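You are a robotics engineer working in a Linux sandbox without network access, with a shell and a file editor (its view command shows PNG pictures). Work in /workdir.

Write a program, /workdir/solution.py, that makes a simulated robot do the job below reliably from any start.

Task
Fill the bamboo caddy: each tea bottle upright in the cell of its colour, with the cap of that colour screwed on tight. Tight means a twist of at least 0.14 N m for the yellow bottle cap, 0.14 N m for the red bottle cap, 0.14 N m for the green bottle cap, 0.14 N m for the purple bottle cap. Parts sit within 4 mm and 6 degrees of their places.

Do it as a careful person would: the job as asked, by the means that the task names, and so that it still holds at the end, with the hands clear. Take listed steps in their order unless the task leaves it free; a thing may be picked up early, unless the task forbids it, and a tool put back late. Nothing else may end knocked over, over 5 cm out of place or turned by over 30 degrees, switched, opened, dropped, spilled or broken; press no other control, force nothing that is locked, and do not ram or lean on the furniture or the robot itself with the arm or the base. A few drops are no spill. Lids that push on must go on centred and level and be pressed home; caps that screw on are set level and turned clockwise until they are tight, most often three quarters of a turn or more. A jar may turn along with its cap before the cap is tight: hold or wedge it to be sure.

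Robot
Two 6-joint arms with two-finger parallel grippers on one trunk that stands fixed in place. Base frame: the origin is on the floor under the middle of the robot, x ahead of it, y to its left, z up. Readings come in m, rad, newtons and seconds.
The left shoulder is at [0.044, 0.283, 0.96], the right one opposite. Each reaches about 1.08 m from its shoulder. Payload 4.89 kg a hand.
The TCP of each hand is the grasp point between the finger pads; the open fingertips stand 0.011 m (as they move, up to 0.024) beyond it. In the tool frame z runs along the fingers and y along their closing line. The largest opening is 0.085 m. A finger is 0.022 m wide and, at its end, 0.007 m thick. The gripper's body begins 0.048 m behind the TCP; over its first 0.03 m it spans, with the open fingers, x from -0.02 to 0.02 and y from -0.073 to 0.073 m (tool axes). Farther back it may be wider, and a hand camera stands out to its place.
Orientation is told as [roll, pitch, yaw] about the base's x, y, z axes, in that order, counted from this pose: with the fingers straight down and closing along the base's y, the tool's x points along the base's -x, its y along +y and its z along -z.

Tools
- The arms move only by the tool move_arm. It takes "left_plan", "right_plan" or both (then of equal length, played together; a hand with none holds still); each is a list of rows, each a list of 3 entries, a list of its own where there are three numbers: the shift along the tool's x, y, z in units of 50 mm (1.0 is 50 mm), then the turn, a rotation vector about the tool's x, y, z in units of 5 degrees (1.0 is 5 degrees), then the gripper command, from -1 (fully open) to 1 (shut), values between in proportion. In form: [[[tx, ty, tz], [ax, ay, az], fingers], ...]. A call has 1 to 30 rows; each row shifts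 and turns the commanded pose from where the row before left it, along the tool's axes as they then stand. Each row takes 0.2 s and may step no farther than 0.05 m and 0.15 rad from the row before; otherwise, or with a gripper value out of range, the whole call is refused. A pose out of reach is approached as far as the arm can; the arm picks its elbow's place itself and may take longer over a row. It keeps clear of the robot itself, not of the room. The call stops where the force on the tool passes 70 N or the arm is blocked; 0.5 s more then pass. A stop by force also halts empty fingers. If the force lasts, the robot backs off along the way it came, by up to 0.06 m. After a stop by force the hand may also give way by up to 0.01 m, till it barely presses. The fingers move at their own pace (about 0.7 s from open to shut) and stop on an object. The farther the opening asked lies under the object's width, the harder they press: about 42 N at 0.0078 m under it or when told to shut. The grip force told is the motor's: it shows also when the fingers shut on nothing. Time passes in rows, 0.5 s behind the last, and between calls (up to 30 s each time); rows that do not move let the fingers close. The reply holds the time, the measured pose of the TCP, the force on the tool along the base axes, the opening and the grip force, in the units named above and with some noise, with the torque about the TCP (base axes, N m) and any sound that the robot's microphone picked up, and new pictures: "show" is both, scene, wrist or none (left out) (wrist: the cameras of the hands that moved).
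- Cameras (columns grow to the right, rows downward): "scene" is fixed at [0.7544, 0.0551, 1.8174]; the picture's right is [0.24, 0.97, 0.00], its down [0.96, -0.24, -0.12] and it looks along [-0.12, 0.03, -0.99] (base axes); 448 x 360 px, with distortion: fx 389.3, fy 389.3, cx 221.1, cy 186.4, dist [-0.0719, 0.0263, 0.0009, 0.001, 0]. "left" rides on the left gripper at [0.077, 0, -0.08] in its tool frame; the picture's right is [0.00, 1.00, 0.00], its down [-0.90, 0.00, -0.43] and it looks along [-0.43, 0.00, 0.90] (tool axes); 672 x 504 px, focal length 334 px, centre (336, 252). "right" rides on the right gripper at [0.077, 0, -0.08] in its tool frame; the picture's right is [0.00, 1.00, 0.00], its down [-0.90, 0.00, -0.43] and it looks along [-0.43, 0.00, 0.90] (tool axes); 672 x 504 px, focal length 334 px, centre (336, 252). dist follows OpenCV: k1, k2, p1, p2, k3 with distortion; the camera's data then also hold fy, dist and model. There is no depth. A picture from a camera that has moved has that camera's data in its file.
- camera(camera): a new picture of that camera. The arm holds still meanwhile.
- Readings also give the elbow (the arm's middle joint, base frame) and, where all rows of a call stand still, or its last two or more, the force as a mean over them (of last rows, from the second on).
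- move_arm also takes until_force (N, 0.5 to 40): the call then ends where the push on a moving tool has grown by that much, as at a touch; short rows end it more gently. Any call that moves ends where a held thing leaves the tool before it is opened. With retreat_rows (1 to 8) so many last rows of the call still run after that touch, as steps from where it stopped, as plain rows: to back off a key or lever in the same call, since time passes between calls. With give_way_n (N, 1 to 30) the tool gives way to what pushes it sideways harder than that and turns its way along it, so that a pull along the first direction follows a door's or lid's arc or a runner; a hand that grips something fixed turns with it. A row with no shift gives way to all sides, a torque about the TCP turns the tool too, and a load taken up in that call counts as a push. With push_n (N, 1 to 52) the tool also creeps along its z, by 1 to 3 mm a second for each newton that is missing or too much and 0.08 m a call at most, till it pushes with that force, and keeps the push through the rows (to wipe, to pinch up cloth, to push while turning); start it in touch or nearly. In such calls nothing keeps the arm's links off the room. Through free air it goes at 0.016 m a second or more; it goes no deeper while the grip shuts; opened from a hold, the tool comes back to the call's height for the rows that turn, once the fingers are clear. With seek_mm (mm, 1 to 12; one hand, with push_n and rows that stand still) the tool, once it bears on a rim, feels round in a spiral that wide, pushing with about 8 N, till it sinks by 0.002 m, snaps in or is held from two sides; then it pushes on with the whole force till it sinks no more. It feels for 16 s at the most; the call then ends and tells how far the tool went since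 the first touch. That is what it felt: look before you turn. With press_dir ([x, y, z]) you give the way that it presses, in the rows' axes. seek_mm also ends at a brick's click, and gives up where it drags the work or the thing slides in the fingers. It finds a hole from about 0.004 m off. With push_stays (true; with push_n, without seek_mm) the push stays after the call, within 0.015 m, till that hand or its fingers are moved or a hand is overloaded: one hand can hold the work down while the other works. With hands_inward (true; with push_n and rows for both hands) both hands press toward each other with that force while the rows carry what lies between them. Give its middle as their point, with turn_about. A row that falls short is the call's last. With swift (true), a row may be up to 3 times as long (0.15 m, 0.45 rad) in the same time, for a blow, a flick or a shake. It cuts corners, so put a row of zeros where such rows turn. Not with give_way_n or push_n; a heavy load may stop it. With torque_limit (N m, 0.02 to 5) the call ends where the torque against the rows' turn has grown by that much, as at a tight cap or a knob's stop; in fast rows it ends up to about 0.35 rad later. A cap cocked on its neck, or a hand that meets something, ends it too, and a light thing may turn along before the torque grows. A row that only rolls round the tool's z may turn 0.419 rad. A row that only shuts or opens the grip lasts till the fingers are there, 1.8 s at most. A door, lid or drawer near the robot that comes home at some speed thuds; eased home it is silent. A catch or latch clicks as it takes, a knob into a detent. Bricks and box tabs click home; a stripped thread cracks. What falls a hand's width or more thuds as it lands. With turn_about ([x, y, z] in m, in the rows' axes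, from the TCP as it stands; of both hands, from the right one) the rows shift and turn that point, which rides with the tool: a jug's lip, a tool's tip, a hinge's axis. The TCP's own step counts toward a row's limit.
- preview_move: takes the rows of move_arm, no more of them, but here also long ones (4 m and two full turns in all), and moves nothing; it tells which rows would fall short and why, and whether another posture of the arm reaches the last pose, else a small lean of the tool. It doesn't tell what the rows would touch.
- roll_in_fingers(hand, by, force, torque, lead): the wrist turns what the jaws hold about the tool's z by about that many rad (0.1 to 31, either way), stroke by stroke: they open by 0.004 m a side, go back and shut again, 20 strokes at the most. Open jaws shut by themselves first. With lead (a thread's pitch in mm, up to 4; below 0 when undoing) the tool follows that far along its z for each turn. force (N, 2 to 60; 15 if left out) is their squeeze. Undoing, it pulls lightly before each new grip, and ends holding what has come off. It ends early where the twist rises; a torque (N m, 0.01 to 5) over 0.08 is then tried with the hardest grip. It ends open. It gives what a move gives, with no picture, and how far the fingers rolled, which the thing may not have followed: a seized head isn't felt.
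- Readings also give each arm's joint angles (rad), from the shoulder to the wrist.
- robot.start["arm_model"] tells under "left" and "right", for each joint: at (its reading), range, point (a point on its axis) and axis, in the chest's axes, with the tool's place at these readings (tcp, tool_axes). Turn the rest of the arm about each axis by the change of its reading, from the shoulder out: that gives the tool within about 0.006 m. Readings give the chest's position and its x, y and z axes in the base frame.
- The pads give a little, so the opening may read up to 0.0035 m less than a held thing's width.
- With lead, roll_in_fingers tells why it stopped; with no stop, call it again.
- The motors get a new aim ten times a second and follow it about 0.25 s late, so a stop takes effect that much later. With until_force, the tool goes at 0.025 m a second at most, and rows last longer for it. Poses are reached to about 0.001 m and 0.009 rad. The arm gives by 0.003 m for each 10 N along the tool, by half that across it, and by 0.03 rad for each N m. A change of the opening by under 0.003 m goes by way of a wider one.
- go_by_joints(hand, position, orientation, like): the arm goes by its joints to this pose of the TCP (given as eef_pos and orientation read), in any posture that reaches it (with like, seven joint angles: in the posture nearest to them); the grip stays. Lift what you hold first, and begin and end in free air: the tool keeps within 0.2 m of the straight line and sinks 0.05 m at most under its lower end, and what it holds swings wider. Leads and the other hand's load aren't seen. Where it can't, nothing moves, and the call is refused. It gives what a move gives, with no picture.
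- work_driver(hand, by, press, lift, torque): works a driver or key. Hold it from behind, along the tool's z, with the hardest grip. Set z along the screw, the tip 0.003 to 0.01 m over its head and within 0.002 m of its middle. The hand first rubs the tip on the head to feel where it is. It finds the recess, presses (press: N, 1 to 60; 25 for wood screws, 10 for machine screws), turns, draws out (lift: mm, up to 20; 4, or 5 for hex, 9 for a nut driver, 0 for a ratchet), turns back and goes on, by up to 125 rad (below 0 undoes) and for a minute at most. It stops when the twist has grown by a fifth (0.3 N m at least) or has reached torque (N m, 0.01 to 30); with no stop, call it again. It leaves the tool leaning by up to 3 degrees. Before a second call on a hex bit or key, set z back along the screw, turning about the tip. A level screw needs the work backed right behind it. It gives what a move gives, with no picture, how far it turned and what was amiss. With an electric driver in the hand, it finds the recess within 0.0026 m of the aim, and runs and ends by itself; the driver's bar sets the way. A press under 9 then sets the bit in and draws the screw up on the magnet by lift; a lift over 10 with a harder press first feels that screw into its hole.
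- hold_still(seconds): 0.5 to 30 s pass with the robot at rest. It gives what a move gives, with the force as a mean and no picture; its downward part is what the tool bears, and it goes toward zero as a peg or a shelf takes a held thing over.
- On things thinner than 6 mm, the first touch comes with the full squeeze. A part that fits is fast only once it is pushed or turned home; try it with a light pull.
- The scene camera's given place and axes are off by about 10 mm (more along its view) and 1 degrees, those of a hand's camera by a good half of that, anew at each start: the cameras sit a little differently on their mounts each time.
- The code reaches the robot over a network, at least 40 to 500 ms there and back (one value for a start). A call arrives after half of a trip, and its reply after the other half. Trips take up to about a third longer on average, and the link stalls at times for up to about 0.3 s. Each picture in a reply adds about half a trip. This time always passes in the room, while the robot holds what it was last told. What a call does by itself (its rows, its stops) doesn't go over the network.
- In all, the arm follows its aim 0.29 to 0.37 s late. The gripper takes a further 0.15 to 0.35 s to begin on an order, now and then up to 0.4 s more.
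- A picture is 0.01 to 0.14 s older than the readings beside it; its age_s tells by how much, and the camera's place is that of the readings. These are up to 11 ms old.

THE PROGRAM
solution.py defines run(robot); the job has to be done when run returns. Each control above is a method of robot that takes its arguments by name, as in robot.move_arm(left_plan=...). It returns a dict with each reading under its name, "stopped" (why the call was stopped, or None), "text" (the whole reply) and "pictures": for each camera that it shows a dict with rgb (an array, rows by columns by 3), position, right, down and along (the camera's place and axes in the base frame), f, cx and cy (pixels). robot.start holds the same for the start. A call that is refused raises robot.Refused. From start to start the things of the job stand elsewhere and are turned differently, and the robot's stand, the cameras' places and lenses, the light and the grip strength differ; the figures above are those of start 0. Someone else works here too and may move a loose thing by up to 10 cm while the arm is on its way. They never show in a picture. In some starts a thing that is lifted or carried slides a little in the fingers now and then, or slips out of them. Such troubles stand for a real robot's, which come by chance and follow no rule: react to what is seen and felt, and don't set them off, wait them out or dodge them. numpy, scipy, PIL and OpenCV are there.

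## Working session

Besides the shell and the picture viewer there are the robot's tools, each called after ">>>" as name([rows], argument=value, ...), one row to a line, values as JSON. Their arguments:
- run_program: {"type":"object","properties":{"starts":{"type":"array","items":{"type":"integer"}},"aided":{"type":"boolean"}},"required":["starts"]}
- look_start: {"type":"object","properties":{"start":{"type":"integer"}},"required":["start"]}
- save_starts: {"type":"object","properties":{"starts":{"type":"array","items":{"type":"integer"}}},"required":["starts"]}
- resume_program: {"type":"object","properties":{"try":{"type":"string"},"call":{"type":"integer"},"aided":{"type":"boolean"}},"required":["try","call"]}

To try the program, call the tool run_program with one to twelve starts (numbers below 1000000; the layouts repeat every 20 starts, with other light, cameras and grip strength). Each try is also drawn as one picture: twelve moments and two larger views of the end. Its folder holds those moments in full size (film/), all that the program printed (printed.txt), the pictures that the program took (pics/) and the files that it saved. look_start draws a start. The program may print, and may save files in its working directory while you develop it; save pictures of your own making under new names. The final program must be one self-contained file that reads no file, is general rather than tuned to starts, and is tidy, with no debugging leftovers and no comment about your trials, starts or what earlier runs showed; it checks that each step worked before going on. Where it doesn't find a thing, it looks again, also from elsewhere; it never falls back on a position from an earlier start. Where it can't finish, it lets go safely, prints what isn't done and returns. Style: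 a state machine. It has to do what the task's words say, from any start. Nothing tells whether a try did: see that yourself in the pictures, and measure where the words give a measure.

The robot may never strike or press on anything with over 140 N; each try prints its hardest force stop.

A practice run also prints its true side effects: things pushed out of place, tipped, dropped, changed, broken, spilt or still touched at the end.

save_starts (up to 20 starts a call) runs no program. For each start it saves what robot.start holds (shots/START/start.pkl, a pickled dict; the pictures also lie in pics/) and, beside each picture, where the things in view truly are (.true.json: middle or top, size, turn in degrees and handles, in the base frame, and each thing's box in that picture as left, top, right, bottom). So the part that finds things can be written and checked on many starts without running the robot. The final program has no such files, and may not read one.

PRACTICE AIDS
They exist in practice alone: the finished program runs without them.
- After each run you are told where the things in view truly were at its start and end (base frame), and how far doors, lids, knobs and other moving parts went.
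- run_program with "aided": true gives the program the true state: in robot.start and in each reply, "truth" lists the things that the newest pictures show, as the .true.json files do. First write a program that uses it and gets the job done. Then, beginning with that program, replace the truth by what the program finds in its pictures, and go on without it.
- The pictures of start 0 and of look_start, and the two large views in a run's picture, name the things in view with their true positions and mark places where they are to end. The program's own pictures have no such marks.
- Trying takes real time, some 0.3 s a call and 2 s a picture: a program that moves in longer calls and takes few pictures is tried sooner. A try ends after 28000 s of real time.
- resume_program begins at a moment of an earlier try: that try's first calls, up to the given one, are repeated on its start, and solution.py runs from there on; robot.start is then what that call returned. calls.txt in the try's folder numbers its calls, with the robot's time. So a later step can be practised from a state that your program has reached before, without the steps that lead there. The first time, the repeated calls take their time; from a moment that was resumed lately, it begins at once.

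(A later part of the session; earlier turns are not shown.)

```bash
            raise Setback(f'the {self.load.name} slipped out')
        return bool(self.reply['stopped'])

    def move(self, *way, axes=None, opening=None, step=0.04, still=0, trust=0.4, **options):
        """Moves through the points of the way, turning to the axes meanwhile. Returns whether it was stopped."""
        self.opening = self.opening if opening is None else opening
        way = [self.aim[:3]] + [np.array(point, float) for point in way or [self.aim[:3]]]
        goal = self.aim[3:] if axes is None else self.angles(axes, self.azimuth(way[-1], axes))
        progress = np.cumsum([0] + [apart(a, b) + 1e-4 for a, b in zip(way, way[1:])])
        marks = [np.r_[point, self.aim[3:] + (goal - self.aim[3:]) * p / progress[-1]] for point, p in zip(way, progress)]
        path = [self.aim]
        for a, b in zip(marks, marks[1:]):
            length = np.linalg.norm((b - a)[:3])
            count = max(1, math.ceil(length / step), math.ceil(np.linalg.norm((b - a)[3:]) / 0.135))
            eased = [count - 0.4, count - 0.12] if b is marks[-1] and length / count > 0.012 else []
            path += [a + (b - a) * k / count for k in [*range(1, count), *eased, count]]
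        poses = [Pose(tool_axes(p[3], (*p[4:], 0)), p[:3]) for p in path]
        steps = [a.inverse() @ b for a, b in zip(poses, poses[1:])]
        rows = [self.row(s.origin, Rotation.from_matrix(s.axes).as_rotvec()) for s in steps] + [self.row()] * still
        stopped = self.send(rows, **options)
        self.aim = path[-1] + (1 if stopped or 'push_n' in options else trust) * (self.measured() - path[-1])
        return stopped

    def go(self, *way, **options):
        """A move through free air."""
        if self.move(*way, **options):
            raise Setback(f"the {self.side} arm was stopped: {self.reply['stopped']}")

    def look(self, *way, **options):
        """A move through free air, and the picture of the hand's camera at its end."""
        self.go(*way, still=1, show='wrist', **options)
        view = View(self.reply['pictures'][self.side], self.pose @ CAMERA, self.mount)
        view.covered.append(FINGERS_IN_PICTURE)
        if self.load:
            half = self.load.WIDTH / 2 + 0.003
            view.covered.append(view.outline(self.pose @ self.grip, box((-half, half), (-half, half), (0, self.load.HEIGHT)))[2])
        return view

    def above(self, z):
        """The point over the tool at this height or higher."""
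        return self.drawn_in(at_height(self.aim, max(self.aim[2], z)), self.axes)

    def look_from(self, pose, height=TRAVEL_HEIGHT, **options):
        return self.look(self.above(height), pose.origin, axes=pose.axes, **options)

    def settle(self, pose, tolerance=0.0008):
        for _ in range(3):
            if apart(self.pose.origin, pose.origin) > tolerance or np.abs(self.pose.axes - pose.axes).max() > 0.015:
                self.go(pose.origin, axes=pose.axes, step=0.004, trust=0.6)

    def lower(self, z, force, step=0.005):
        """Goes straight down to this height at most. Returns whether it touched something."""
        return self.move(at_height(self.aim, z), step=step, until_force=force)

    def roll(self, angle, pace=0.41, rise=0.0, still=0, **options):
        """Rolls the tool about its axis, clockwise from above for angles over zero. Returns whether it was stopped."""
        count = max(1, math.ceil(abs(angle) / pace))
        rows = [self.row(shift=(0, 0, -rise))] * bool(rise) + [self.row(spin=(0, 0, angle / count))] * count
        stopped = self.send(rows + [self.row()] * still, **options)
        self.aim = self.measured()
        return stopped

    def park(self):
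        if np.linalg.norm(self.aim[:3] - self.parking) > 0.02:
            self.go(self.above(TRAVEL_HEIGHT + 0.01), self.parking, axes=tool_axes(0))

    def measure_grip(self, view):
        """Finds how the load sits in the fingers, which it may have slid in."""
        tool, piece, best = self.pose, self.load, (0.0, None)
        slides = [(0, 0, (5, 3, 2)), (0, 0, (20, 12, 6, 3, 2))]
        slides += [(z, a, (12, 6, 3, 2)) for z in (0, 0.005, 0.011, 0.02) for a in (0, 0.07, -0.07, 0.17, -0.17)]
        for z, angle, reaches in slides:
            guess = tool @ Pose(turn((0, angle, 0)), (0, 0, z)) @ self.grip
            pose, (share,) = refine([view], piece, guess, (0.004, 0.0015, 0.004, 0.06, 0.15, 0.05), reaches, tool.axes)
            if share > best[0] + 0.02:
                best = (share, pose)
            if share > 0.72:
                break
        if best[0] > 0.45:
            self.grip = tool.inverse() @ best[1]
        return best[0] > 0.45

    def tool_for(self, foot, yaw, level=True):
        """The tool pose that brings the load's foot there, with the load as upright as the reach allows."""
        lean = lean_of(tool_axes(yaw) @ self.grip.axes[:, 2])
        for part in (1.0, 0.75, 0.5, 0.25, 0.0) if level else (0.0,):
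            axes = tool_axes(yaw, -part * lean)
            position = foot - axes @ self.grip.origin
            if self.stretch(position, axes) < FULL_STRETCH:
                break
        return Pose(axes, position)

    @property
    def foot(self):
        return self.pose(self.grip.origin)


EOF
cat > src/d_job.py <<'EOF'
# ---------------------------------------------------------------------------------------------- the job

RIM = TABLE + Caddy.HEIGHT
CELL_FLOOR = TABLE + Caddy.FLOOR
NECK_TOP = CELL_FLOOR + Bottle.HEIGHT
TIGHT_ENOUGH, TIGHT_AIM = 0.14, 0.21
TRIES_PER_PIECE, SETBACKS_IN_ALL = 6, 20
ON_TABLE = (0.01, 0.01, 0.0002, 0.0001, 0.0001, 0.05)
IN_CELL = (0.002, 0.002, 0.0005, 0.005, 0.005, 0.03)


class Job:
    """The state machine. Each state is a method that returns the next state.

    survey -> calibrate -> choose -> locate -> grasp -> deliver -> insert | seat -> screw -> choose ... inspect -> finish
    deliver goes by set_down to the other hand where that is needed; any setback leads to recover.
    """

    def __init__(self, robot):
        self.robot = robot
        self.arms = [Arm(robot, 'left'), Arm(robot, 'right')]
        self.caddy = Caddy()
        self.bottles = {colour: Bottle(colour) for colour in COLOURS}
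        self.caps = {colour: Cap(colour) for colour in COLOURS}
        self.pieces = [*self.bottles.values(), *self.caps.values()]
        self.scene = None
        self.bare = None
        self.arm = self.arms[0]
        self.piece = None
        self.setbacks = 0
        self.inspections = 0

    def run(self):
        state = self.survey
        while state:
            try:
                state = state()
            except (Setback, self.robot.Refused) as trouble:
                print(f'Setback in {state.__name__}: {trouble}')
                self.setbacks += 1
                if self.piece:
                    self.piece.failures += 1
                state = self.recover if self.setbacks < SETBACKS_IN_ALL + 3 else self.report

    # -- helpers

    def use(self, arm):
        """Makes this the working arm, with the other out of its way."""
        for other in self.arms:
            if other is not arm:
                self.arm = other
                other.park()
        self.arm = arm
        return arm

    def overview(self):
        """The scene camera's picture with both arms out of the way."""
        self.use(self.arm).park()
        picture = self.robot.camera(camera='scene')['pictures']['scene']
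        camera = Pose(np.array([picture['right'], picture['down'], picture['along']]).T, picture['position'])
        return View(picture, camera, np.zeros(6))

    def sweep(self):
        """Yields pictures of the whole work area from the hands' cameras."""
        for arm in self.arms:
            for x, y in ((0.68, 0.05), (0.85, 0.2), (0.68, 0.38)):
                target = np.array([x, y * arm.sign, TABLE])
                yield self.use(arm).look_from(arm.viewpoint(target, arm.azimuth(target), 0.42))

    def obstacles(self, piece):
        return [self.caddy] + [other for other in self.pieces if other is not piece and other.pose is not None]

    def across(self):
        """The heading across the caddy, away from the robot."""
        return wrap(self.caddy.pose.yaw + math.pi / 2, math.pi)

    def goal_stretch(self, arm, piece):
        height = 0.965 if isinstance(piece, Bottle) else 0.97
        return arm.stretch(at_height(self.caddy.cell(piece.colour).origin, height))

    def can_deliver(self, arm, piece):
        return self.goal_stretch(arm, piece) <= max(EASY_STRETCH, min(self.goal_stretch(a, piece) for a in self.arms))

    def arm_for(self, piece):
        """The arm that reaches the piece and, if there is one, its place too."""
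        over = piece.centre + 0.1 * UP
        return min(self.arms, key=lambda arm: (arm.stretch(over) > EASY_STRETCH or arm.sign * over[1] < -0.17,
                                               not self.can_deliver(arm, piece), arm.stretch(over)))

    def merit(self, arm, tool, opening, piece):
        """How good a tool pose is: room to the other things first, then little turn of the wrist."""
        twist = arm.twist(tool.origin, tool.axes)
        if twist > WRIST_RANGE or arm.stretch(tool.origin, tool.axes) > FULL_STRETCH:
            return -1.0
        return min(clearance(tool(hand_hull(opening)), self.obstacles(piece)), 0.008) - 0.0005 * twist

    def best_grasp(self, arm, piece):
        """(merit, tool pose, opening) of the best grasp from above."""
        if isinstance(piece, Bottle):
            options = [(piece.pose.yaw + k * math.pi / 2, piece.pose((0, 0, height)), opening, bonus) for k in range(4)
                       for height, opening, bonus in ((0.089, 0.066, 0.002), (0.101, 0.062, 0.0))]
        else:
            options = [(k * math.pi / 12, piece.centre + 0.0175 * UP, 0.058, 0.0) for k in range(24)]
        grasps = [(Pose(tool_axes(yaw), point), opening, bonus) for yaw, point, opening, bonus in options]
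        return max(((self.merit(arm, tool, opening, piece) + bonus, tool, opening) for tool, opening, bonus in grasps),
                   key=lambda grasp: grasp[0])

    def due(self):
        """The pieces that can be worked on now: bottles first, then the caps of the bottles that are home."""
        open_pieces = [p for p in self.pieces if not p.home and p.failures < TRIES_PER_PIECE]
        return ([p for p in open_pieces if isinstance(p, Bottle)]
                or [p for p in open_pieces if self.bottles[p.colour].home])

    def set_home(self, bottle, home):
        bottle.home = home
        self.caddy.filled = {colour for colour in COLOURS if self.bottles[colour].home}

    def see_in_cell(self, view, bottle):
        """Checks that the bottle stands in its cell, and notes exactly where."""
        cell = self.caddy.cell(bottle.colour)
        self.set_home(bottle, True)
        score, pose = fit_piece(view, bottle, cell, IN_CELL)
        good = score > 0.45 and apart(pose.origin, cell.origin) < 0.004
        bottle.pose = pose if good else cell
        return good

    def travel_height(self):
        """The tool's height at which the load passes over the bottles."""
        return max(TRAVEL_HEIGHT, NECK_TOP + 0.018 + self.arm.grip.origin[2]) if self.arm.load else TRAVEL_HEIGHT

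    def look_at_caddy(self, distance=0.26, swing=0.0, aside=0.0):
        arm, yaw = self.arm, self.across()
        target = self.caddy.pose(self.caddy.middle) + aside * heading(yaw + math.pi / 2)
        height = self.travel_height()
        return arm.look_from(arm.viewpoint(target, yaw + swing, distance, -0.15 * heading(yaw + math.pi / 2), height), height)

    def measure_caddy(self):
        """Measures the caddy anew; what stands in it goes along."""
        caddy = self.caddy
        for distance, swing in ((0.26, 0.0), (0.36, 0.0), (0.36, 0.8)):
            view = self.look_at_caddy(distance, swing)
            pose, (share,) = refine([view], caddy, caddy.pose, ON_TABLE)
            if share < 0.6:
                _, rough = find_caddy(view, caddy)
                if rough is not None:
                    rough = upright(caddy.pose.yaw + wrap(rough.yaw - caddy.pose.yaw, math.pi), rough.origin)
                    pose, (share,) = refine([view], caddy, rough, ON_TABLE, (12, 8, 5, 3, 2))
            if share >= 0.6:
                for piece in self.pieces:
                    if piece.home:
                        piece.pose = pose @ caddy.pose.inverse() @ piece.pose
                caddy.pose = pose
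                return view
        raise Setback('the caddy was not found')

    def let_go(self, height):
        """Opens the fingers, draws straight up and looks down."""
        arm, piece = self.arm, self.piece
        arm.load = None
        arm.move(opening=piece.WIDTH + 0.017)
        return arm.look(arm.above(min(arm.aim[2] + 0.06, 0.975)), arm.above(height), step=0.025)

    # -- states

    def survey(self):
        """Finds the rough layout."""
        self.scene = self.overview()
        for view in itertools.chain([self.scene], self.sweep()):
            score, pose = find_caddy(view, self.caddy)
            if score > 0.3:
                self.caddy.pose = pose
                break
        else:
            raise Setback('the caddy was not found')
        return self.calibrate

    def calibrate(self):
        """Reads the cells' colours and fits a hand camera's mount to pictures of the caddy from several sides."""
        caddy = self.caddy
        arm = self.use(next(arm for arm in reversed(self.arms) if not arm.calibrated))
        views = [self.look_at_caddy(0.3)]
        caddy.order = None
        score, pose = find_caddy(views[0], caddy)
        if score < 0.25:
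            raise Setback('the caddy is not where it seemed to be')
        pose, _ = refine(views, caddy, pose, (0.01, 0.01, 0.01, 0.005, 0.005, 0.05), (12, 8, 5, 3))
        (clarity, order), pose = max(((caddy.read_strips(views[0], p), p) for p in (pose, pose @ upright(math.pi, (0, 0, 0)))),
                                     key=lambda reading: reading[0][0])
        if clarity < 0.3:
            raise Setback("the cells' colours could not be read")
        caddy.order, caddy.pose = order, upright(pose.yaw, at_height(pose.origin, TABLE))
        for distance, swing, aside in ((0.24, -1.3, 0.0), (0.22, 0.0, -0.07), (0.22, 0.0, 0.07), (0.24, 1.3, 0.0)):
            views.append(self.look_at_caddy(distance, swing * arm.sign, aside * arm.sign))
        mount = np.zeros(6)
        pose, shares = refine(views, caddy, caddy.pose, ON_TABLE, (24, 16, 12, 8, 5, 3, 2, 2), mount=mount)
        if min(shares) < 0.6:
            raise Setback('the pictures of the caddy do not agree')
        caddy.pose, arm.mount, arm.calibrated = pose, mount, True
        return self.take_stock if all(arm.calibrated for arm in self.arms) else self.calibrate

    def take_stock(self):
        """Aligns the scene camera on the caddy and finds the pieces and the bare table in its picture."""
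        score, pose = find_caddy(self.scene, self.caddy)
        if score > 0.3 and apart(pose.origin, self.caddy.pose.origin) < 0.04:
            self.scene.set_mount(np.r_[at_height(self.caddy.pose.origin - pose.origin, 0) @ self.scene.nominal.axes, 0, 0, 0])
        self.bare = bare_table(self.scene, self.caddy)
        for piece in self.pieces:
            score, pose = find_piece(self.scene, piece, piece.RESTS)
            piece.pose = pose if score > 0.65 * piece.SURE else None
        return self.choose

    def choose(self):
        """Takes the piece that is easiest to grasp next."""
        due = self.due()
        if not due:
            self.piece = None
            return self.inspect
        known = [piece for piece in due if piece.pose is not None]
        if not known:
            self.piece = due[0]
            return self.search
        self.piece = max(known, key=lambda p: self.best_grasp(self.arm_for(p), p)[0] - 0.003 * p.failures)
        return self.locate

    def search(self):
        """Looks all over for the piece, in whatever attitude: from above first, then with the hands' cameras."""
        piece = self.piece
        views = itertools.chain([self.overview()] if piece.failures % 2 == 0 else [], self.sweep())
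        for view in views:
            score, pose = find_piece(view, piece, piece.RESTS + piece.FALLS)
            if score > 0.85 * piece.SURE:
                piece.pose = pose
                return self.locate
        raise Setback(f'the {piece.name} was not found')

    def locate(self):
        """Measures the piece and its neighbours from above."""
        piece = self.piece
        arm = self.use(self.arm_for(piece))
        for distance, swing in ((0.27, 0.0), (0.34, 0.9 * arm.sign)):
            view = arm.look_from(arm.viewpoint(piece.centre, arm.azimuth(piece.centre) + swing, distance), opening=0.066)
            for other in self.pieces:
                if other is not piece and not other.home and (other.pose is None or apart(other.centre, piece.centre) < 0.25):
                    score, pose = find_piece(view, other, other.RESTS)
                    other.pose = pose if score > other.SURE else other.pose
            score, pose = find_piece(view, piece, piece.RESTS + piece.FALLS * (piece.failures > 0))
            if score > piece.SURE:
                moved, piece.pose = apart(pose(piece.middle), piece.centre), pose
                return self.grasp if moved < 0.05 and self.arm_for(piece) is arm else self.locate
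        piece.pose = None
        raise Setback(f'the {piece.name} is not where it was')

    def grasp(self):
        """Checks the piece once more from close by, grips it and lifts it."""
        arm, piece = self.arm, self.piece
        merit, tool, opening = self.best_grasp(arm, piece)
        if merit < -0.004 or piece.pose.tilt > 0.35:
            raise Setback(f'the {piece.name} cannot be gripped where it is')
        over = at_height(tool.origin, piece.centre[2] + piece.HEIGHT / 2 + 0.035)
        view = arm.look(arm.drawn_in(at_height(over, max(over[2], 0.975))), arm.drawn_in(over), axes=tool.axes, opening=opening, step=0.03)
        score, pose = fit_piece(view, piece, piece.pose, (0.003, 0.003, 0.003, 0.06, 0.06, 0.05), (14, 8, 5, 3, 2))
        if score < piece.SURE or apart(pose(piece.middle), piece.centre) > 0.006:
            score, pose = find_piece(view, piece, piece.RESTS)
            piece.pose = pose if score > piece.SURE else piece.pose
            raise Setback(f'the {piece.name} has moved')
        point = pose(piece.pose.inverse()(tool.origin)) if isinstance(piece, Bottle) else pose(piece.middle) + 0.0175 * UP
        tool = Pose(turn(wrap(pose.yaw - piece.pose.yaw, math.pi / 2) * isinstance(piece, Bottle) * UP) @ tool.axes, point)
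        piece.pose = pose
        arm.settle(Pose(tool.axes, at_height(point, over[2])), 0.001)
        arm.aim[:2] = point[:2] if apart(arm.aim, point) < 0.001 else arm.aim[:2]
        if arm.move(point, step=0.005, until_force=6):
            raise Setback(f'the hand met something on its way down to the {piece.name}')
        arm.move(opening=0.0)
        if abs(arm.reading('width') - piece.WIDTH) > 0.004:
            raise Setback(f'the fingers did not close on the {piece.name}')
        arm.load, arm.grip = piece, arm.pose.inverse() @ pose
        arm.grip.origin[1] -= arm.grip(piece.pose.inverse()(point))[1]
        view = arm.look(arm.above(arm.aim[2] + 0.02), arm.above(self.travel_height()), step=0.025)
        arm.measure_grip(view)
        return self.deliver

    def deliver(self):
        arm, piece = self.arm, self.piece
        sound = abs(arm.reading('width') - piece.WIDTH) < 0.004 and (arm.pose @ arm.grip).tilt < 0.6
        if not sound or not self.can_deliver(arm, piece) or piece.failures >= TRIES_PER_PIECE:
            return self.set_down
        return self.insert if isinstance(piece, Bottle) else self.seat

    def set_down(self):
        """Puts the load on the bare table, where both hands reach it."""
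        arm, piece = self.arm, self.piece
        places, room = self.bare
        rated = []
        for place, space in zip(places[room > 0.025], room[room > 0.025]):
            if apart(place, self.caddy.pose.origin) < 0.25:
                space = min(space, clearance((place + 0.012 * UP)[None], self.obstacles(piece)))
                beyond = max(a.stretch(at_height(place, 0.975)) for a in self.arms) - (EASY_STRETCH - 0.02)
                rated.append((min(space, 0.06) - 2 * max(beyond, 0) - 0.03 * abs(place[1]), place))
        options = [arm.tool_for(place, self.across() + k * math.pi / 4)
                   for _, place in sorted(rated, key=lambda r: -r[0])[:1] for k in range(8)]
        if not options:
            raise Setback('there is no free place on the table')
        tool = max(options, key=lambda t: self.merit(arm, t, piece.WIDTH + 0.017, piece))
        place, height = tool(arm.grip.origin), self.travel_height()
        view = arm.look_from(Pose(tool.axes, arm.drawn_in(at_height(tool.origin, height), tool.axes)), height)
        gap = 0.012 if arm.measure_grip(view) else 0.04
        tool = arm.tool_for(place, arm.aim[3])
        arm.go(tool.origin + gap * UP, axes=tool.axes)
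        if not arm.lower(tool.origin[2] - 0.008, 4, 0.003):
            room[np.hypot(*(places - place)[:, :2].T) < 0.04] = 0
            raise Setback('there is no table under the hand')
        piece.pose = upright((arm.pose @ arm.grip).yaw, at_height(arm.foot, TABLE))
        self.let_go(TRAVEL_HEIGHT)
        return self.locate if piece.failures < TRIES_PER_PIECE else self.choose

    def insert(self):
        """Lowers the bottle into its cell, feeling for the mouth if it meets the rim."""
        arm, bottle = self.arm, self.piece
        arm.measure_grip(self.measure_caddy())
        cell, inward = self.caddy.cell(bottle.colour), -heading(self.across())
        azimuth = arm.azimuth(cell.origin)
        yaw = azimuth + wrap(cell.yaw - azimuth, math.pi)
        yaw -= wrap(Pose(tool_axes(yaw) @ arm.grip.axes, (0, 0, 0)).yaw - cell.yaw, math.pi / 2)
        foot = at_height(cell.origin, RIM + 0.008)
        tool = arm.tool_for(foot, yaw)
        high = arm.drawn_in(at_height(tool.origin, self.travel_height()), tool.axes, inward)
        view = arm.look(arm.above(high[2]), high, axes=tool.axes)
        arm.measure_grip(view)
        tool = arm.tool_for(foot, yaw)
        view = arm.look(at_height(high + (tool.origin - high) * (apart(high, tool.origin) < 0.006), tool.origin[2] + 0.004),
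                        tool.origin, axes=tool.axes, step=0.025)
        arm.measure_grip(view)
        arm.settle(arm.tool_for(foot, yaw))
        bottom = arm.aim[2] - (arm.foot[2] - CELL_FLOOR) - 0.006
        touched = arm.lower(bottom, 6)
        if touched and arm.foot[2] > CELL_FLOOR + 0.006:
            arm.move(push_n=10, seek_mm=5, still=2)
            touched = arm.lower(min(bottom, arm.aim[2] - 0.003), 6)
        if not touched or abs(arm.foot[2] - CELL_FLOOR) > 0.006:
            raise Setback(f'the {bottle.name} did not go into its cell')
        view = self.let_go(1.03)
        if not self.see_in_cell(view, bottle) and not self.see_in_cell(self.measure_caddy(), bottle):
            self.set_home(bottle, False)
            raise Setback(f'the {bottle.name} does not stand in its cell')
        return self.choose

    def seat(self):
        """Sets the cap level on its bottle's neck, feeling for it if it meets the lip."""
        arm, cap = self.arm, self.piece
        bottle = self.bottles[cap.colour]
        for attempt in range(2):
            if attempt:
                self.measure_caddy()
            yaw = arm.azimuth(bottle.centre) + 0.8
            view = arm.look_from(Pose(tool_axes(yaw), arm.drawn_in(at_height(bottle.centre, 1.02))))
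            if self.see_in_cell(view, bottle):
                break
        else:
            self.set_home(bottle, False)
            raise Setback(f'the {bottle.name} is not in its cell')
        arm.measure_grip(view)
        foot = at_height(bottle.pose((0, 0, bottle.HEIGHT)), NECK_TOP + 0.006)
        askew = Pose(DOWN @ arm.grip.axes, (0, 0, 0)).tilt > 0.05
        tool = arm.tool_for(foot, yaw, askew)
        arm.measure_grip(arm.look(tool.origin + 0.003 * UP, axes=tool.axes, step=0.015))
        arm.settle(arm.tool_for(foot, yaw, askew))
        touched = arm.lower(arm.aim[2] - (arm.foot[2] - NECK_TOP) - 0.016, 4, 0.003)
        if touched and arm.foot[2] > NECK_TOP - 0.0055:
            arm.move(push_n=7, seek_mm=4, still=2)
        if not touched or arm.foot[2] > NECK_TOP - 0.0055:
            raise Setback(f'the {cap.name} did not go onto the neck')
        cap.pose, arm.load = upright(0, arm.foot), None
        if askew or apart(arm.foot, arm.pose.origin) > 0.0015 or arm.grip.origin[2] > 0.029:
            arm.move(opening=0.056)
            centred = Pose(tool_axes(yaw), cap.centre + 0.0175 * UP)
            arm.go(centred.origin, axes=centred.axes, step=0.004)
            arm.settle(centred)
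            arm.move(opening=0.0)
        return self.screw

    def regrip(self, yaw):
        """Opens the fingers round the cap, turns back to this yaw and grips again."""
        arm = self.arm
        arm.move(opening=0.056)
        arm.roll(arm.aim[3] - yaw, rise=0.0015)
        arm.move(opening=0.0)
        if abs(arm.reading('width') - Cap.WIDTH) > 0.004:
            raise Setback(f'the fingers did not close on the {self.piece.name}')

    def screw(self):
        """Turns the cap down stroke by stroke, and the last bit in small steps while reading the twist."""
        arm, cap = self.arm, self.piece
        azimuth = arm.azimuth(arm.aim[:3])
        turned, twists = 0.0, []
        for stroke in range(5):
            if stroke:
                self.regrip(azimuth + WRIST_RANGE)
            start = arm.measured()[3]
            span = start - (azimuth - WRIST_RANGE)
            brisk = np.clip(9.0 - turned, 0, span)
            resisted = brisk > 0.1 and arm.roll(brisk, 0.35, push_n=5, torque_limit=0.08)
            if not resisted and span - brisk > 0.1:
                resisted = arm.roll(span - brisk, 0.13, push_n=5, torque_limit=0.08)
            twists = [0.0]
            while (resisted or arm.reading('moment')[2] > 0.1) and twists[-1] < TIGHT_AIM and len(twists) < 14 \
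                    and arm.aim[3] > azimuth - WRIST_RANGE - 0.1:
                arm.roll(0.05, 0.025, still=3, push_n=5)
                twists.append(arm.reading('moment')[2])
            turned += start - arm.aim[3]
            if twists[-1] >= TIGHT_AIM or (len(twists) > 5 and np.mean(twists[-4:]) > TIGHT_ENOUGH + 0.02):
                break
        else:
            raise Setback(f'the {cap.name} does not get tight')
        view = self.let_go(1.02)
        if not self.see_on_bottle(view, cap):
            raise Setback(f'the {cap.name} does not sit on its bottle')
        cap.home = True
        return self.choose

    def see_on_bottle(self, view, cap):
        """Checks that the cap sits on its bottle, and notes exactly where."""
        seat = self.bottles[cap.colour].pose @ upright(0, (0, 0, 0.114))
        score, pose = fit_piece(view, cap, seat, (0.002, 0.002, 0.003, 0.01, 0.01, 0.01))
        top = np.vstack([ring(radius, cap.HEIGHT, count=12) for radius in (0.005, 0.01, 0.015)])
        filled = sample(view.mask(cap.colour), view.project(seat(top)), 0).mean()
        cap.pose = pose if score > 0.4 else seat
        return filled > 0.6 and np.linalg.norm(cap.pose.origin - seat.origin) < 0.005

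    def recover(self):
        """After a setback: lifts the hand clear, with its load if it still has one, and takes the work up again."""
        arm = self.arm
        arm.aim = arm.measured()
        if arm.load and not arm.holds:
            arm.load.pose = Pose(np.eye(3), at_height(arm.pose.origin, TABLE))
            arm.load = None
        if not arm.load:
            arm.move(opening=max(arm.opening, min(arm.reading('width') + 0.017, WIDEST)))
        arm.move(arm.above(min(arm.aim[2] + 0.06, self.travel_height())), arm.above(self.travel_height()), step=0.02)
        if arm.load:
            return self.deliver if self.setbacks < SETBACKS_IN_ALL else self.set_down
        if self.setbacks >= SETBACKS_IN_ALL or (self.bare is None and self.setbacks > 4):
            return self.finish
        return self.survey if self.bare is None else self.choose

    def inspect(self):
        """Looks the caddy over, and takes up again what is not as it should be."""
        self.inspections += 1
        view = self.measure_caddy()
        for colour in COLOURS:
            bottle, cap = self.bottles[colour], self.caps[colour]
            if cap.home:
                cap.home = self.see_on_bottle(view, cap)
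            elif bottle.home:
                self.set_home(bottle, self.see_in_cell(view, bottle))
        return self.choose if self.due() and self.inspections < 3 else self.finish

    def finish(self):
        self.use(self.arm).park()
        return self.report

    def report(self):
        left = [piece.name for piece in self.pieces if not piece.home]
        print('Not done: ' + ', '.join(left) if left else 'All four bottles stand in their cells with their caps tight.')


def run(robot):
    Job(robot).run()
EOF
cat > dev/devtail.py <<'EOF'


# ======== development harness (not part of the final program) ========
import pickle as _pk, traceback as _tb, time as _time
np.set_printoptions(precision=4, suppress=True, linewidth=220)
_TR = open('trace.txt', 'w'); _LOG = []; _T = {}
_TEA = dict(yellow='chrysanthemum', red='hawthorn', green='mint', purple='mulberry')
def _t(*a): _TR.write(' '.join(map(str, a)) + '\n'); _TR.flush()
def _nm(p): return _TEA[p.colour] + ' tea bottle' if isinstance(p, Bottle) else p.colour + ' bottle cap'
_JOB = [None, '']
class _Rob:
    def __init__(s, r): s.r = r; s.start = r.start; s.Refused = r.Refused
    def __getattr__(s, n):
        f = getattr(s.r, n)
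        def g(**k):
            r = f(**k)
            for t in r.get('truth') or []: _T[t['name']] = t
            h = 'left' if 'left_plan' in k else 'right' if 'right_plan' in k else None
            if h:
                o = {a: b for a, b in k.items() if 'plan' not in a and b != 'none'}
                _t(f"{r['clock']:6.1f} {h[0]} n{len(k[h + '_plan'])}", o, r[h + '_eef_pos'], r[h + '_orientation'], 'F', r[h + '_contact_force'], 'M', r[h + '_moment'], 'w', r[h + '_width'], (r['stopped'] or '')[:90])
            for c, pc in (r.get('pictures') or {}).items():
                j = _JOB[0]; a = j.arm
                _LOG.append(dict(hand=c, tag=_JOB[1], pic=pc, r={x: y for x, y in r.items() if x not in ('pictures', 'text', 'truth')}, all=dict(_T), held=a.load and _nm(a.load), piece=j.piece and _nm(j.piece),
                                 mount=a.mount.copy(), grip=a.grip and (a.grip.axes.copy(), a.grip.origin.copy()), caddy=j.caddy.pose and (j.caddy.pose.axes, j.caddy.pose.origin), filled=set(j.caddy.filled)))
                _t('      picture', len(_LOG) - 1)
            return r
        return g
def _err(p, pose):
    t = _T.get(_nm(p))
    if pose is None: return 'none'
    return f"at {pose(p.middle)} tilt {math.degrees(pose.tilt):.1f}" + (f" err {((pose(p.middle) - t['centre']) * 1000).round(1)} true tilt {t['tilt']}" if t else '')
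def _wrap_state(n):
    f = getattr(Job, n)
    def g(self):
        _JOB[:] = self, n; _t('==', n, self.piece and self.piece.name, self.arm.side)
        try: return f(self)
        except Setback as e: _t('!! SETBACK', e); raise
    g.__name__ = n; setattr(Job, n, g)
for _n in 'survey calibrate take_stock choose search locate grasp deliver set_down insert seat screw unscrew recover inspect finish report turn_over fetch_caddy'.split():
    if hasattr(Job, _n): _wrap_state(_n)
_refine, _fit, _find, _mg, _sob = refine, fit_piece, find_piece, Arm.measure_grip, Job.see_on_bottle
_deep = [0]
def refine(views, thing, *a, **k):
    pose, sh = _refine(views, thing, *a, **k)
    if isinstance(thing, Caddy):
        t = _T.get('bamboo bottle caddy'); _t('      caddy', pose.origin, round(math.degrees(pose.yaw), 2), np.round(sh, 2), t and (t['centre'], t['yaw']), k.get('mount'))
    return pose, sh
def fit_piece(view, p, *a, **k):
    s, pose = _fit(view, p, *a, **k)
    if not _deep[0]: _t('      fit', p.name, round(s, 2), _err(p, pose))
    return s, pose
def find_piece(view, p, *a, **k):
    _deep[0] += 1; s, pose = _find(view, p, *a, **k); _deep[0] -= 1
    _t('      find', p.name, round(float(s), 2), _err(p, pose)); return s, pose
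def _mg2(self, view):
    ok = _mg(self, view); _t('      grip', ok, self.grip.origin, np.degrees(lean_of(DOWN @ self.grip.axes[:, 2])).round(1), _err(self.load, self.pose @ self.grip)); return ok
Arm.measure_grip = _mg2
def run(robot):
    j = Job(_Rob(robot)); _JOB[0] = j
    try: j.run()
    except Exception: print(_tb.format_exc()[-900:]); _t(_tb.format_exc())
    finally: _pk.dump(_LOG, open('log.pkl', 'wb'))
EOF
cat > build.sh <<'EOF'
#!/bin/bash
cd /workdir
cat src/a_head.py src/b_vision.py src/c_arm.py src/d_job.py > dev/sol.py
if [ "$1" = final ]; then cp dev/sol.py solution.py; else cat dev/sol.py dev/devtail.py $2 > solution.py; fi
python -m pyflakes dev/sol.py 2>/dev/null; python -c "import ast;ast.parse(open('solution.py').read())"; wc -l solution.py
EOF
chmod +x build.sh; ./build.sh
```

```text
1234 solution.py
```

```bash
cd /workdir && sed -i '/arm.aim\[:2\] = point\[:2\] if/d' src/d_job.py && ./build.sh
```

```text
1233 solution.py
```

>>> run_program(starts=[41,50,55,59], aided=true)

```text
start 41: the program ran to its end; ended at 481 s after 166 calls; force stops 0; side effects: none; picture: runs/013_start41/film.png
truly, at the start (base frame, m): bamboo bottle caddy middle [0.615, -0.031, 0.826], turned -126.0 degrees; chrysanthemum tea bottle middle [0.684, 0.195, 0.872], turned -90.0 degrees; hawthorn tea bottle middle [0.595, 0.288, 0.872], turned -98.0 degrees; mint tea bottle middle [0.588, 0.202, 0.872], turned -90.0 degrees; mulberry tea bottle middle [0.691, 0.281, 0.872], turned -98.0 degrees; yellow bottle cap middle [0.654, -0.227, 0.817], turned -91.0 degrees; red bottle cap middle [0.728, -0.305, 0.817], turned -91.0 degrees; green bottle cap middle [0.73, -0.229, 0.817], turned -91.0 degrees; purple bottle cap middle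 [0.652, -0.303, 0.817], turned -91.0 degrees; bottle board middle [0.64, 0.242, 0.805], turned -94.0 degrees; cap board middle [0.691, -0.266, 0.805], turned -91.0 degrees
truly, at the end (base frame, m): bamboo bottle caddy middle [0.615, -0.032, 0.826], turned -126.0 degrees; chrysanthemum tea bottle middle [0.675, 0.051, 0.874], turned 51.0 degrees; hawthorn tea bottle middle [0.635, -0.004, 0.874], turned -39.0 degrees; mint tea bottle middle [0.595, -0.059, 0.874], turned 52.0 degrees; mulberry tea bottle middle [0.556, -0.114, 0.874], turned 141.0 degrees; yellow bottle cap middle [0.675, 0.051, 0.933], turned -11.0 degrees; red bottle cap middle [0.635, -0.004, 0.933], turned -16.0 degrees; green bottle cap middle [0.595, -0.059, 0.932], turned -20.0 degrees; purple bottle cap middle [0.556, -0.114, 0.933], turned -21.0 degrees; bottle board middle [0.64, 0.242, 0.805], turned -94.0 degrees; cap board middle [0.691, -0.266, 0.805], turned -91.0 degrees
truly, parts that move: kitchen scale tare button slides from 0 (shut) to 2 (open) mm: -0 at the start, -0 to -0 on the way, -0 at the end; kettle switch turns from 0 (shut) to 14 (open) degrees: 0 at the start, 0 to 0 on the way, 0 at the end
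All four bottles stand in their cells with their caps tight.

start 50: the program ran to its end; ended at 754 s after 263 calls; force stops 0; side effects: none; picture: runs/013_start50/film.png
truly, at the start (base frame, m): bamboo bottle caddy middle [0.843, -0.047, 0.826], turned -89.0 degrees; chrysanthemum tea bottle middle [0.875, 0.184, 0.874], turned -172.0 degrees; hawthorn tea bottle middle [0.772, 0.287, 0.872], turned -102.0 degrees; mint tea bottle middle [0.795, 0.197, 0.872], turned 30.0 degrees; mulberry tea bottle middle [0.885, 0.252, 0.873], turned -9.0 degrees; yellow bottle cap middle [0.714, -0.243, 0.817], turned -90.0 degrees; red bottle cap middle [0.79, -0.319, 0.817], turned -90.0 degrees; green bottle cap middle [0.79, -0.243, 0.817], turned -90.0 degrees; purple bottle cap middle [0.714, -0.319, 0.817], turned -90.0 degrees; cap board middle [0.752, -0.281, 0.805], turned -90.0 degrees
truly, at the end (base frame, m): bamboo bottle caddy middle [0.843, -0.047, 0.826], turned -89.0 degrees; chrysanthemum tea bottle middle [0.841, 0.055, 0.874], turned 179.0 degrees; hawthorn tea bottle middle [0.842, -0.013, 0.874], turned -92.0 degrees; mint tea bottle middle [0.844, -0.08, 0.874], turned 91.0 degrees; mulberry tea bottle middle [0.845, -0.149, 0.874], turned -2.0 degrees; yellow bottle cap middle [0.841, 0.055, 0.933], turned -22.0 degrees; red bottle cap middle [0.842, -0.013, 0.933], turned -15.0 degrees; green bottle cap middle [0.717, 0.001, 0.809], turned 151.0 degrees; purple bottle cap middle [0.845, -0.149, 0.933], turned -29.0 degrees
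truly, parts that move: kitchen scale tare button slides from 0 (shut) to 2 (open) mm: -0 at the start, -0 to -0 on the way, -0 at the end; kettle switch turns from 0 (shut) to 14 (open) degrees: 0 at the start, 0 to 0 on the way, 0 at the end
Setback in grasp: the red bottle slipped out
Setback in grasp: the green cap slipped out
Setback in seat: the green cap did not go onto the neck
Setback in seat: the green cap did not go onto the neck
Setback in seat: the green cap did not go onto the neck
Setback in seat: the green cap did not go onto the neck
Setback in seat: the green cap did not go onto the neck
Not done: green cap

start 55: the program ran to its end; ended at 480 s after 189 calls; force stops 0; side effects: none; picture: runs/013_start55/film.png
truly, at the start (base frame, m): bamboo bottle caddy middle [0.688, 0.014, 0.826], turned 65.0 degrees; chrysanthemum tea bottle middle [0.784, 0.27, 0.872], turned -74.0 degrees; hawthorn tea bottle middle [0.672, 0.333, 0.872], turned -82.0 degrees; mint tea bottle middle [0.675, 0.261, 0.872], turned 87.0 degrees; mulberry tea bottle middle [0.778, 0.346, 0.872], turned 111.0 degrees; yellow bottle cap middle [0.668, -0.192, 0.817], turned -86.0 degrees; red bottle cap middle [0.749, -0.262, 0.817], turned -86.0 degrees; green bottle cap middle [0.733, -0.189, 0.817], turned -113.0 degrees; purple bottle cap middle [0.673, -0.267, 0.817], turned -86.0 degrees; cap board middle [0.708, -0.227, 0.805], turned -86.0 degrees; bottle board middle [0.728, 0.302, 0.805], turned -78.0 degrees; kitchen scale tare button middle [0.864, -0.27, 0.819], slid to -0.0 (shut 0.0, open 0.002)
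truly, at the end (base frame, m): bamboo bottle caddy middle [0.688, 0.014, 0.826], turned 65.0 degrees; chrysanthemum tea bottle middle [0.646, -0.079, 0.874], turned -118.0 degrees; hawthorn tea bottle middle [0.674, -0.017, 0.874], turned 152.0 degrees; mint tea bottle middle [0.702, 0.044, 0.874], turned 64.0 degrees; mulberry tea bottle middle [0.731, 0.106, 0.874], turned 152.0 degrees; yellow bottle cap middle [0.646, -0.079, 0.933], turned -36.0 degrees; red bottle cap middle [0.674, -0.017, 0.933], turned -10.0 degrees; green bottle cap middle [0.702, 0.044, 0.933], turned -48.0 degrees; purple bottle cap middle [0.731, 0.106, 0.933], turned -6.0 degrees; bottle board middle [0.728, 0.302, 0.805], turned -78.0 degrees
truly, parts that move: kitchen scale tare button slides from 0 (shut) to 2 (open) mm: -0 at the start, -0 to -0 on the way, -0 at the end; kettle switch turns from 0 (shut) to 14 (open) degrees: 0 at the start, 0 to 0 on the way, 0 at the end; kettle lid turns from 0 (shut) to 82 (open) degrees: -0 at the start, -0 to -0 on the way, -0 at the end
Setback in grasp: the yellow cap slipped out
All four bottles stand in their cells with their caps tight.

start 59: the program ran to its end; ended at 607 s after 222 calls; force stops 0; side effects: none; picture: runs/013_start59/film.png
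truly, at the start (base frame, m): bamboo bottle caddy middle [0.832, 0.086, 0.826], turned -88.0 degrees; chrysanthemum tea bottle middle [0.807, 0.283, 0.873], turned -150.0 degrees; hawthorn tea bottle middle [0.743, 0.385, 0.872], turned -100.0 degrees; mint tea bottle middle [0.72, 0.291, 0.873], turned 57.0 degrees; mulberry tea bottle middle [0.822, 0.355, 0.872], turned 93.0 degrees; yellow bottle cap middle [0.785, -0.128, 0.817], turned -81.0 degrees; red bottle cap middle [0.866, -0.207, 0.818], turned -56.0 degrees; green bottle cap middle [0.87, -0.099, 0.819], turned 116.0 degrees; purple bottle cap middle [0.797, -0.203, 0.817], turned -81.0 degrees; cap board middle [0.828, -0.159, 0.805], turned -81.0 degrees; bottle board middle [0.786, 0.337, 0.805], turned -96.0 degrees
truly, at the end (base frame, m): bamboo bottle caddy middle [0.832, 0.086, 0.826], turned -88.0 degrees; chrysanthemum tea bottle middle [0.829, 0.188, 0.874], turned 88.0 degrees; hawthorn tea bottle middle [0.831, 0.12, 0.874], turned 179.0 degrees; mint tea bottle middle [0.833, 0.052, 0.874], turned 0.0 degrees; mulberry tea bottle middle [0.835, -0.016, 0.874], turned 178.0 degrees; yellow bottle cap middle [0.829, 0.188, 0.933], turned 12.0 degrees; red bottle cap middle [0.831, 0.12, 0.933], turned 48.0 degrees; green bottle cap middle [0.833, 0.052, 0.933], turned 135.0 degrees; purple bottle cap middle [0.835, -0.016, 0.933], turned -9.0 degrees
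truly, parts that move: kitchen scale tare button slides from 0 (shut) to 2 (open) mm: -0 at the start, -0 to -0 on the way, -0 at the end; kettle switch turns from 0 (shut) to 14 (open) degrees: 0 at the start, 0 to 0 on the way, 0 at the end
All four bottles stand in their cells with their caps tight.
```

```bash
cd /workdir && cat > dev/ctx.sh <<'EOF'
#!/bin/bash
# usage: ctx.sh run pattern before after
grep -n -B${3:-6} -A${4:-12} -m${5:-9} "$2" /workdir/runs/$1/trace.txt | sed -e "s/'show': 'wrist'//; s/{} //; s/\[ */[/g; s/  */ /g" | cut -c1-${W:-200}
EOF
chmod +x dev/ctx.sh; dev/ctx.sh 013_start50 "slipped out" 3 14 | grep -v "find \(yel\|pur\)"; dev/ctx.sh 013_start55 "slipped out" 3 14 | grep -v "find \(red\|gre\|pur\)"
```

```text
54- 60.8 l n1 [0.7713, 0.2873, 0.8967] [0.0, 0.002, -0.204] F [0.5, 0.4, -0.1] M [-0.04, -0.01, 0.01] w 0.0481 
55- 62.9 l n10 [0.772, 0.2875, 1.0113] [0.002, 0.002, -0.204] F [0.7, 0.6, -0.5] M [-0.03, 0.06, 0.0] w 0.0 stopped in row 8 (left hand): the held thing left the tool; the commanded pose is now the 
56- picture 13
57:!! SETBACK the red bottle slipped out
58-== recover red bottle left
59- 64.4 l n1 [0.7716, 0.2873, 1.0118] [0.002, 0.0, -0.204] F [-0.4, 0.5, -0.2] M [0.02, 0.04, 0.01] w 0.0165 
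60- 65.6 l n2 [0.7716, 0.2873, 1.0118] [0.002, 0.0, -0.204] F [0.3, 0.1, -0.1] M [0.01, 0.03, 0.01] w 0.0165 
61-== choose red bottle left
62-== locate green bottle left
63- 68.4 l n7 [0.8225, 0.1922, 1.0582] [0.002, -0.009, -0.124] F [-0.2, 0.1, -0.4] M [0.02, 0.04, 0.03] w 0.066 
64- picture 14
66- find red bottle 0.96 at [0.7689 0.2855 0.8709] tilt 0.3 err [-0.1 -0.5 -1.1] true tilt 0
68- find green bottle 0.74 at [0.7987 0.1974 0.8706] tilt 3.8 err [3.7 0.4 -1.4] true tilt 0
69-== grasp green bottle left
70- 71.8 l n9 [0.7971, 0.1969, 0.9697] [0.0, 0.0, -1.04] F [0.0, -1.0, 0.3] M [-0.02, -0.01, -0.01] w 0.066 
71- picture 15
--
468- 584.2 r n1 [0.7888, -0.2427, 0.8351] [0.0, 0.003, 0.264] F [-0.2, 0.6, 0.2] M [0.03, -0.01, -0.01] w 0.0409 
469- 586.6 r n10 [0.7889, -0.2434, 0.9823] [-0.002, -0.002, 0.264] F [-1.0, 1.0, -0.1] M [-0.05, 0.02, 0.01] w 0.0 stopped in row 9 (right hand): the held thing left the tool; the commanded pose is no
470- picture 82
471:!! SETBACK the green cap slipped out
472-== recover green cap right
473- 588.1 r n1 [0.7886, -0.2433, 0.9824] [-0.002, -0.002, 0.264] F [-0.3, -0.1, 0.8] M [-0.01, -0.04, -0.01] w 0.0167 
474- 589.4 r n2 [0.7884, -0.243, 0.9893] [-0.002, -0.002, 0.264] F [0.0, 0.5, 0.8] M [-0.03, 0.0, 0.02] w 0.0167 
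475-== choose green cap right
476-== locate green cap right
477- 592.3 r n6 [0.8166, -0.2419, 0.9953] [-0.002, 0.0, 0.061] F [-0.1, -0.2, -0.3] M [-0.01, -0.01, 0.0] w 0.0665 
478- picture 83
479- find green cap 0.92 at [0.7529 -0.1693 0.8141] tilt 0.6 err [-0.1 -1.3 5.1] true tilt 180
480-== locate green cap right
481- 595.1 r n7 [0.7792, -0.1648, 1.001] [-0.005, -0.002, 0.164] F [0.2, 0.1, 1.1] M [0.04, 0.0, -0.01] w 0.0665 
482- picture 84
483- find green cap 1.0 at [0.7526 -0.1683 0.8148] tilt 1.2 err [-0.4 -0.3 5.8] true tilt 180
484-== grasp green cap right
485- 598.3 r n9 [0.7532, -0.1678, 0.859] [0.005, 0.0, 0.26] F [-0.5, -0.1, -0.6] M [0.02, -0.02, 0.02] w 0.0583 
295- 341.7 r n1 [0.6653, -0.1909, 0.8346] [0.0, 0.0, 0.264] F [0.6, 0.1, -0.2] M [0.03, 0.0, 0.01] w 0.0408 
296- 344.0 r n10 [0.6656, -0.1912, 0.9772] [0.007, 0.005, 0.264] F [0.1, -0.4, 0.8] M [0.02, 0.04, 0.0] w 0.0001 stopped in row 9 (right hand): the held thing left the tool; the commanded pose is now 
297- picture 53
298:!! SETBACK the yellow cap slipped out
299-== recover yellow cap right
300- 345.4 r n1 [0.6656, -0.1911, 0.9774] [0.007, 0.004, 0.264] F [1.1, 0.2, 0.6] M [-0.01, 0.05, -0.01] w 0.0168 
301- 346.6 r n2 [0.6644, -0.1924, 0.9898] [0.007, 0.004, 0.264] F [0.1, 0.0, -0.5] M [-0.01, 0.02, 0.04] w 0.0168 
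302-== choose yellow cap right
303-== locate green cap right
304- 349.4 r n7 [0.7604, -0.1847, 1.0019] [0.0, -0.003, 0.139] F [0.8, 0.8, 0.1] M [-0.01, 0.01, -0.01] w 0.066 
305- picture 54
306- find yellow cap 1.0 at [0.6657 -0.194 0.8181] tilt 0.7 err [-0.3 0. 1.1] true tilt 0
308-== grasp green cap right
309- 352.4 r n9 [0.7345, -0.1885, 0.8593] [0.002, -0.002, 0.262] F [-0.2, -0.6, 0.0] M [0.02, 0.0, 0.0] w 0.0578 
310- picture 55
311- fit green cap 1.0 at [0.7324 -0.1893 0.8171] tilt 0.3 err [-0.6 -0.3 0.1] true tilt 0
312- 353.6 r n1 [0.7324, -0.1888, 0.8598] [0.002, -0.002, 0.262] F [0.2, 0.2, 0.4] M [-0.02, 0.03, 0.0] w 0.0578 
```

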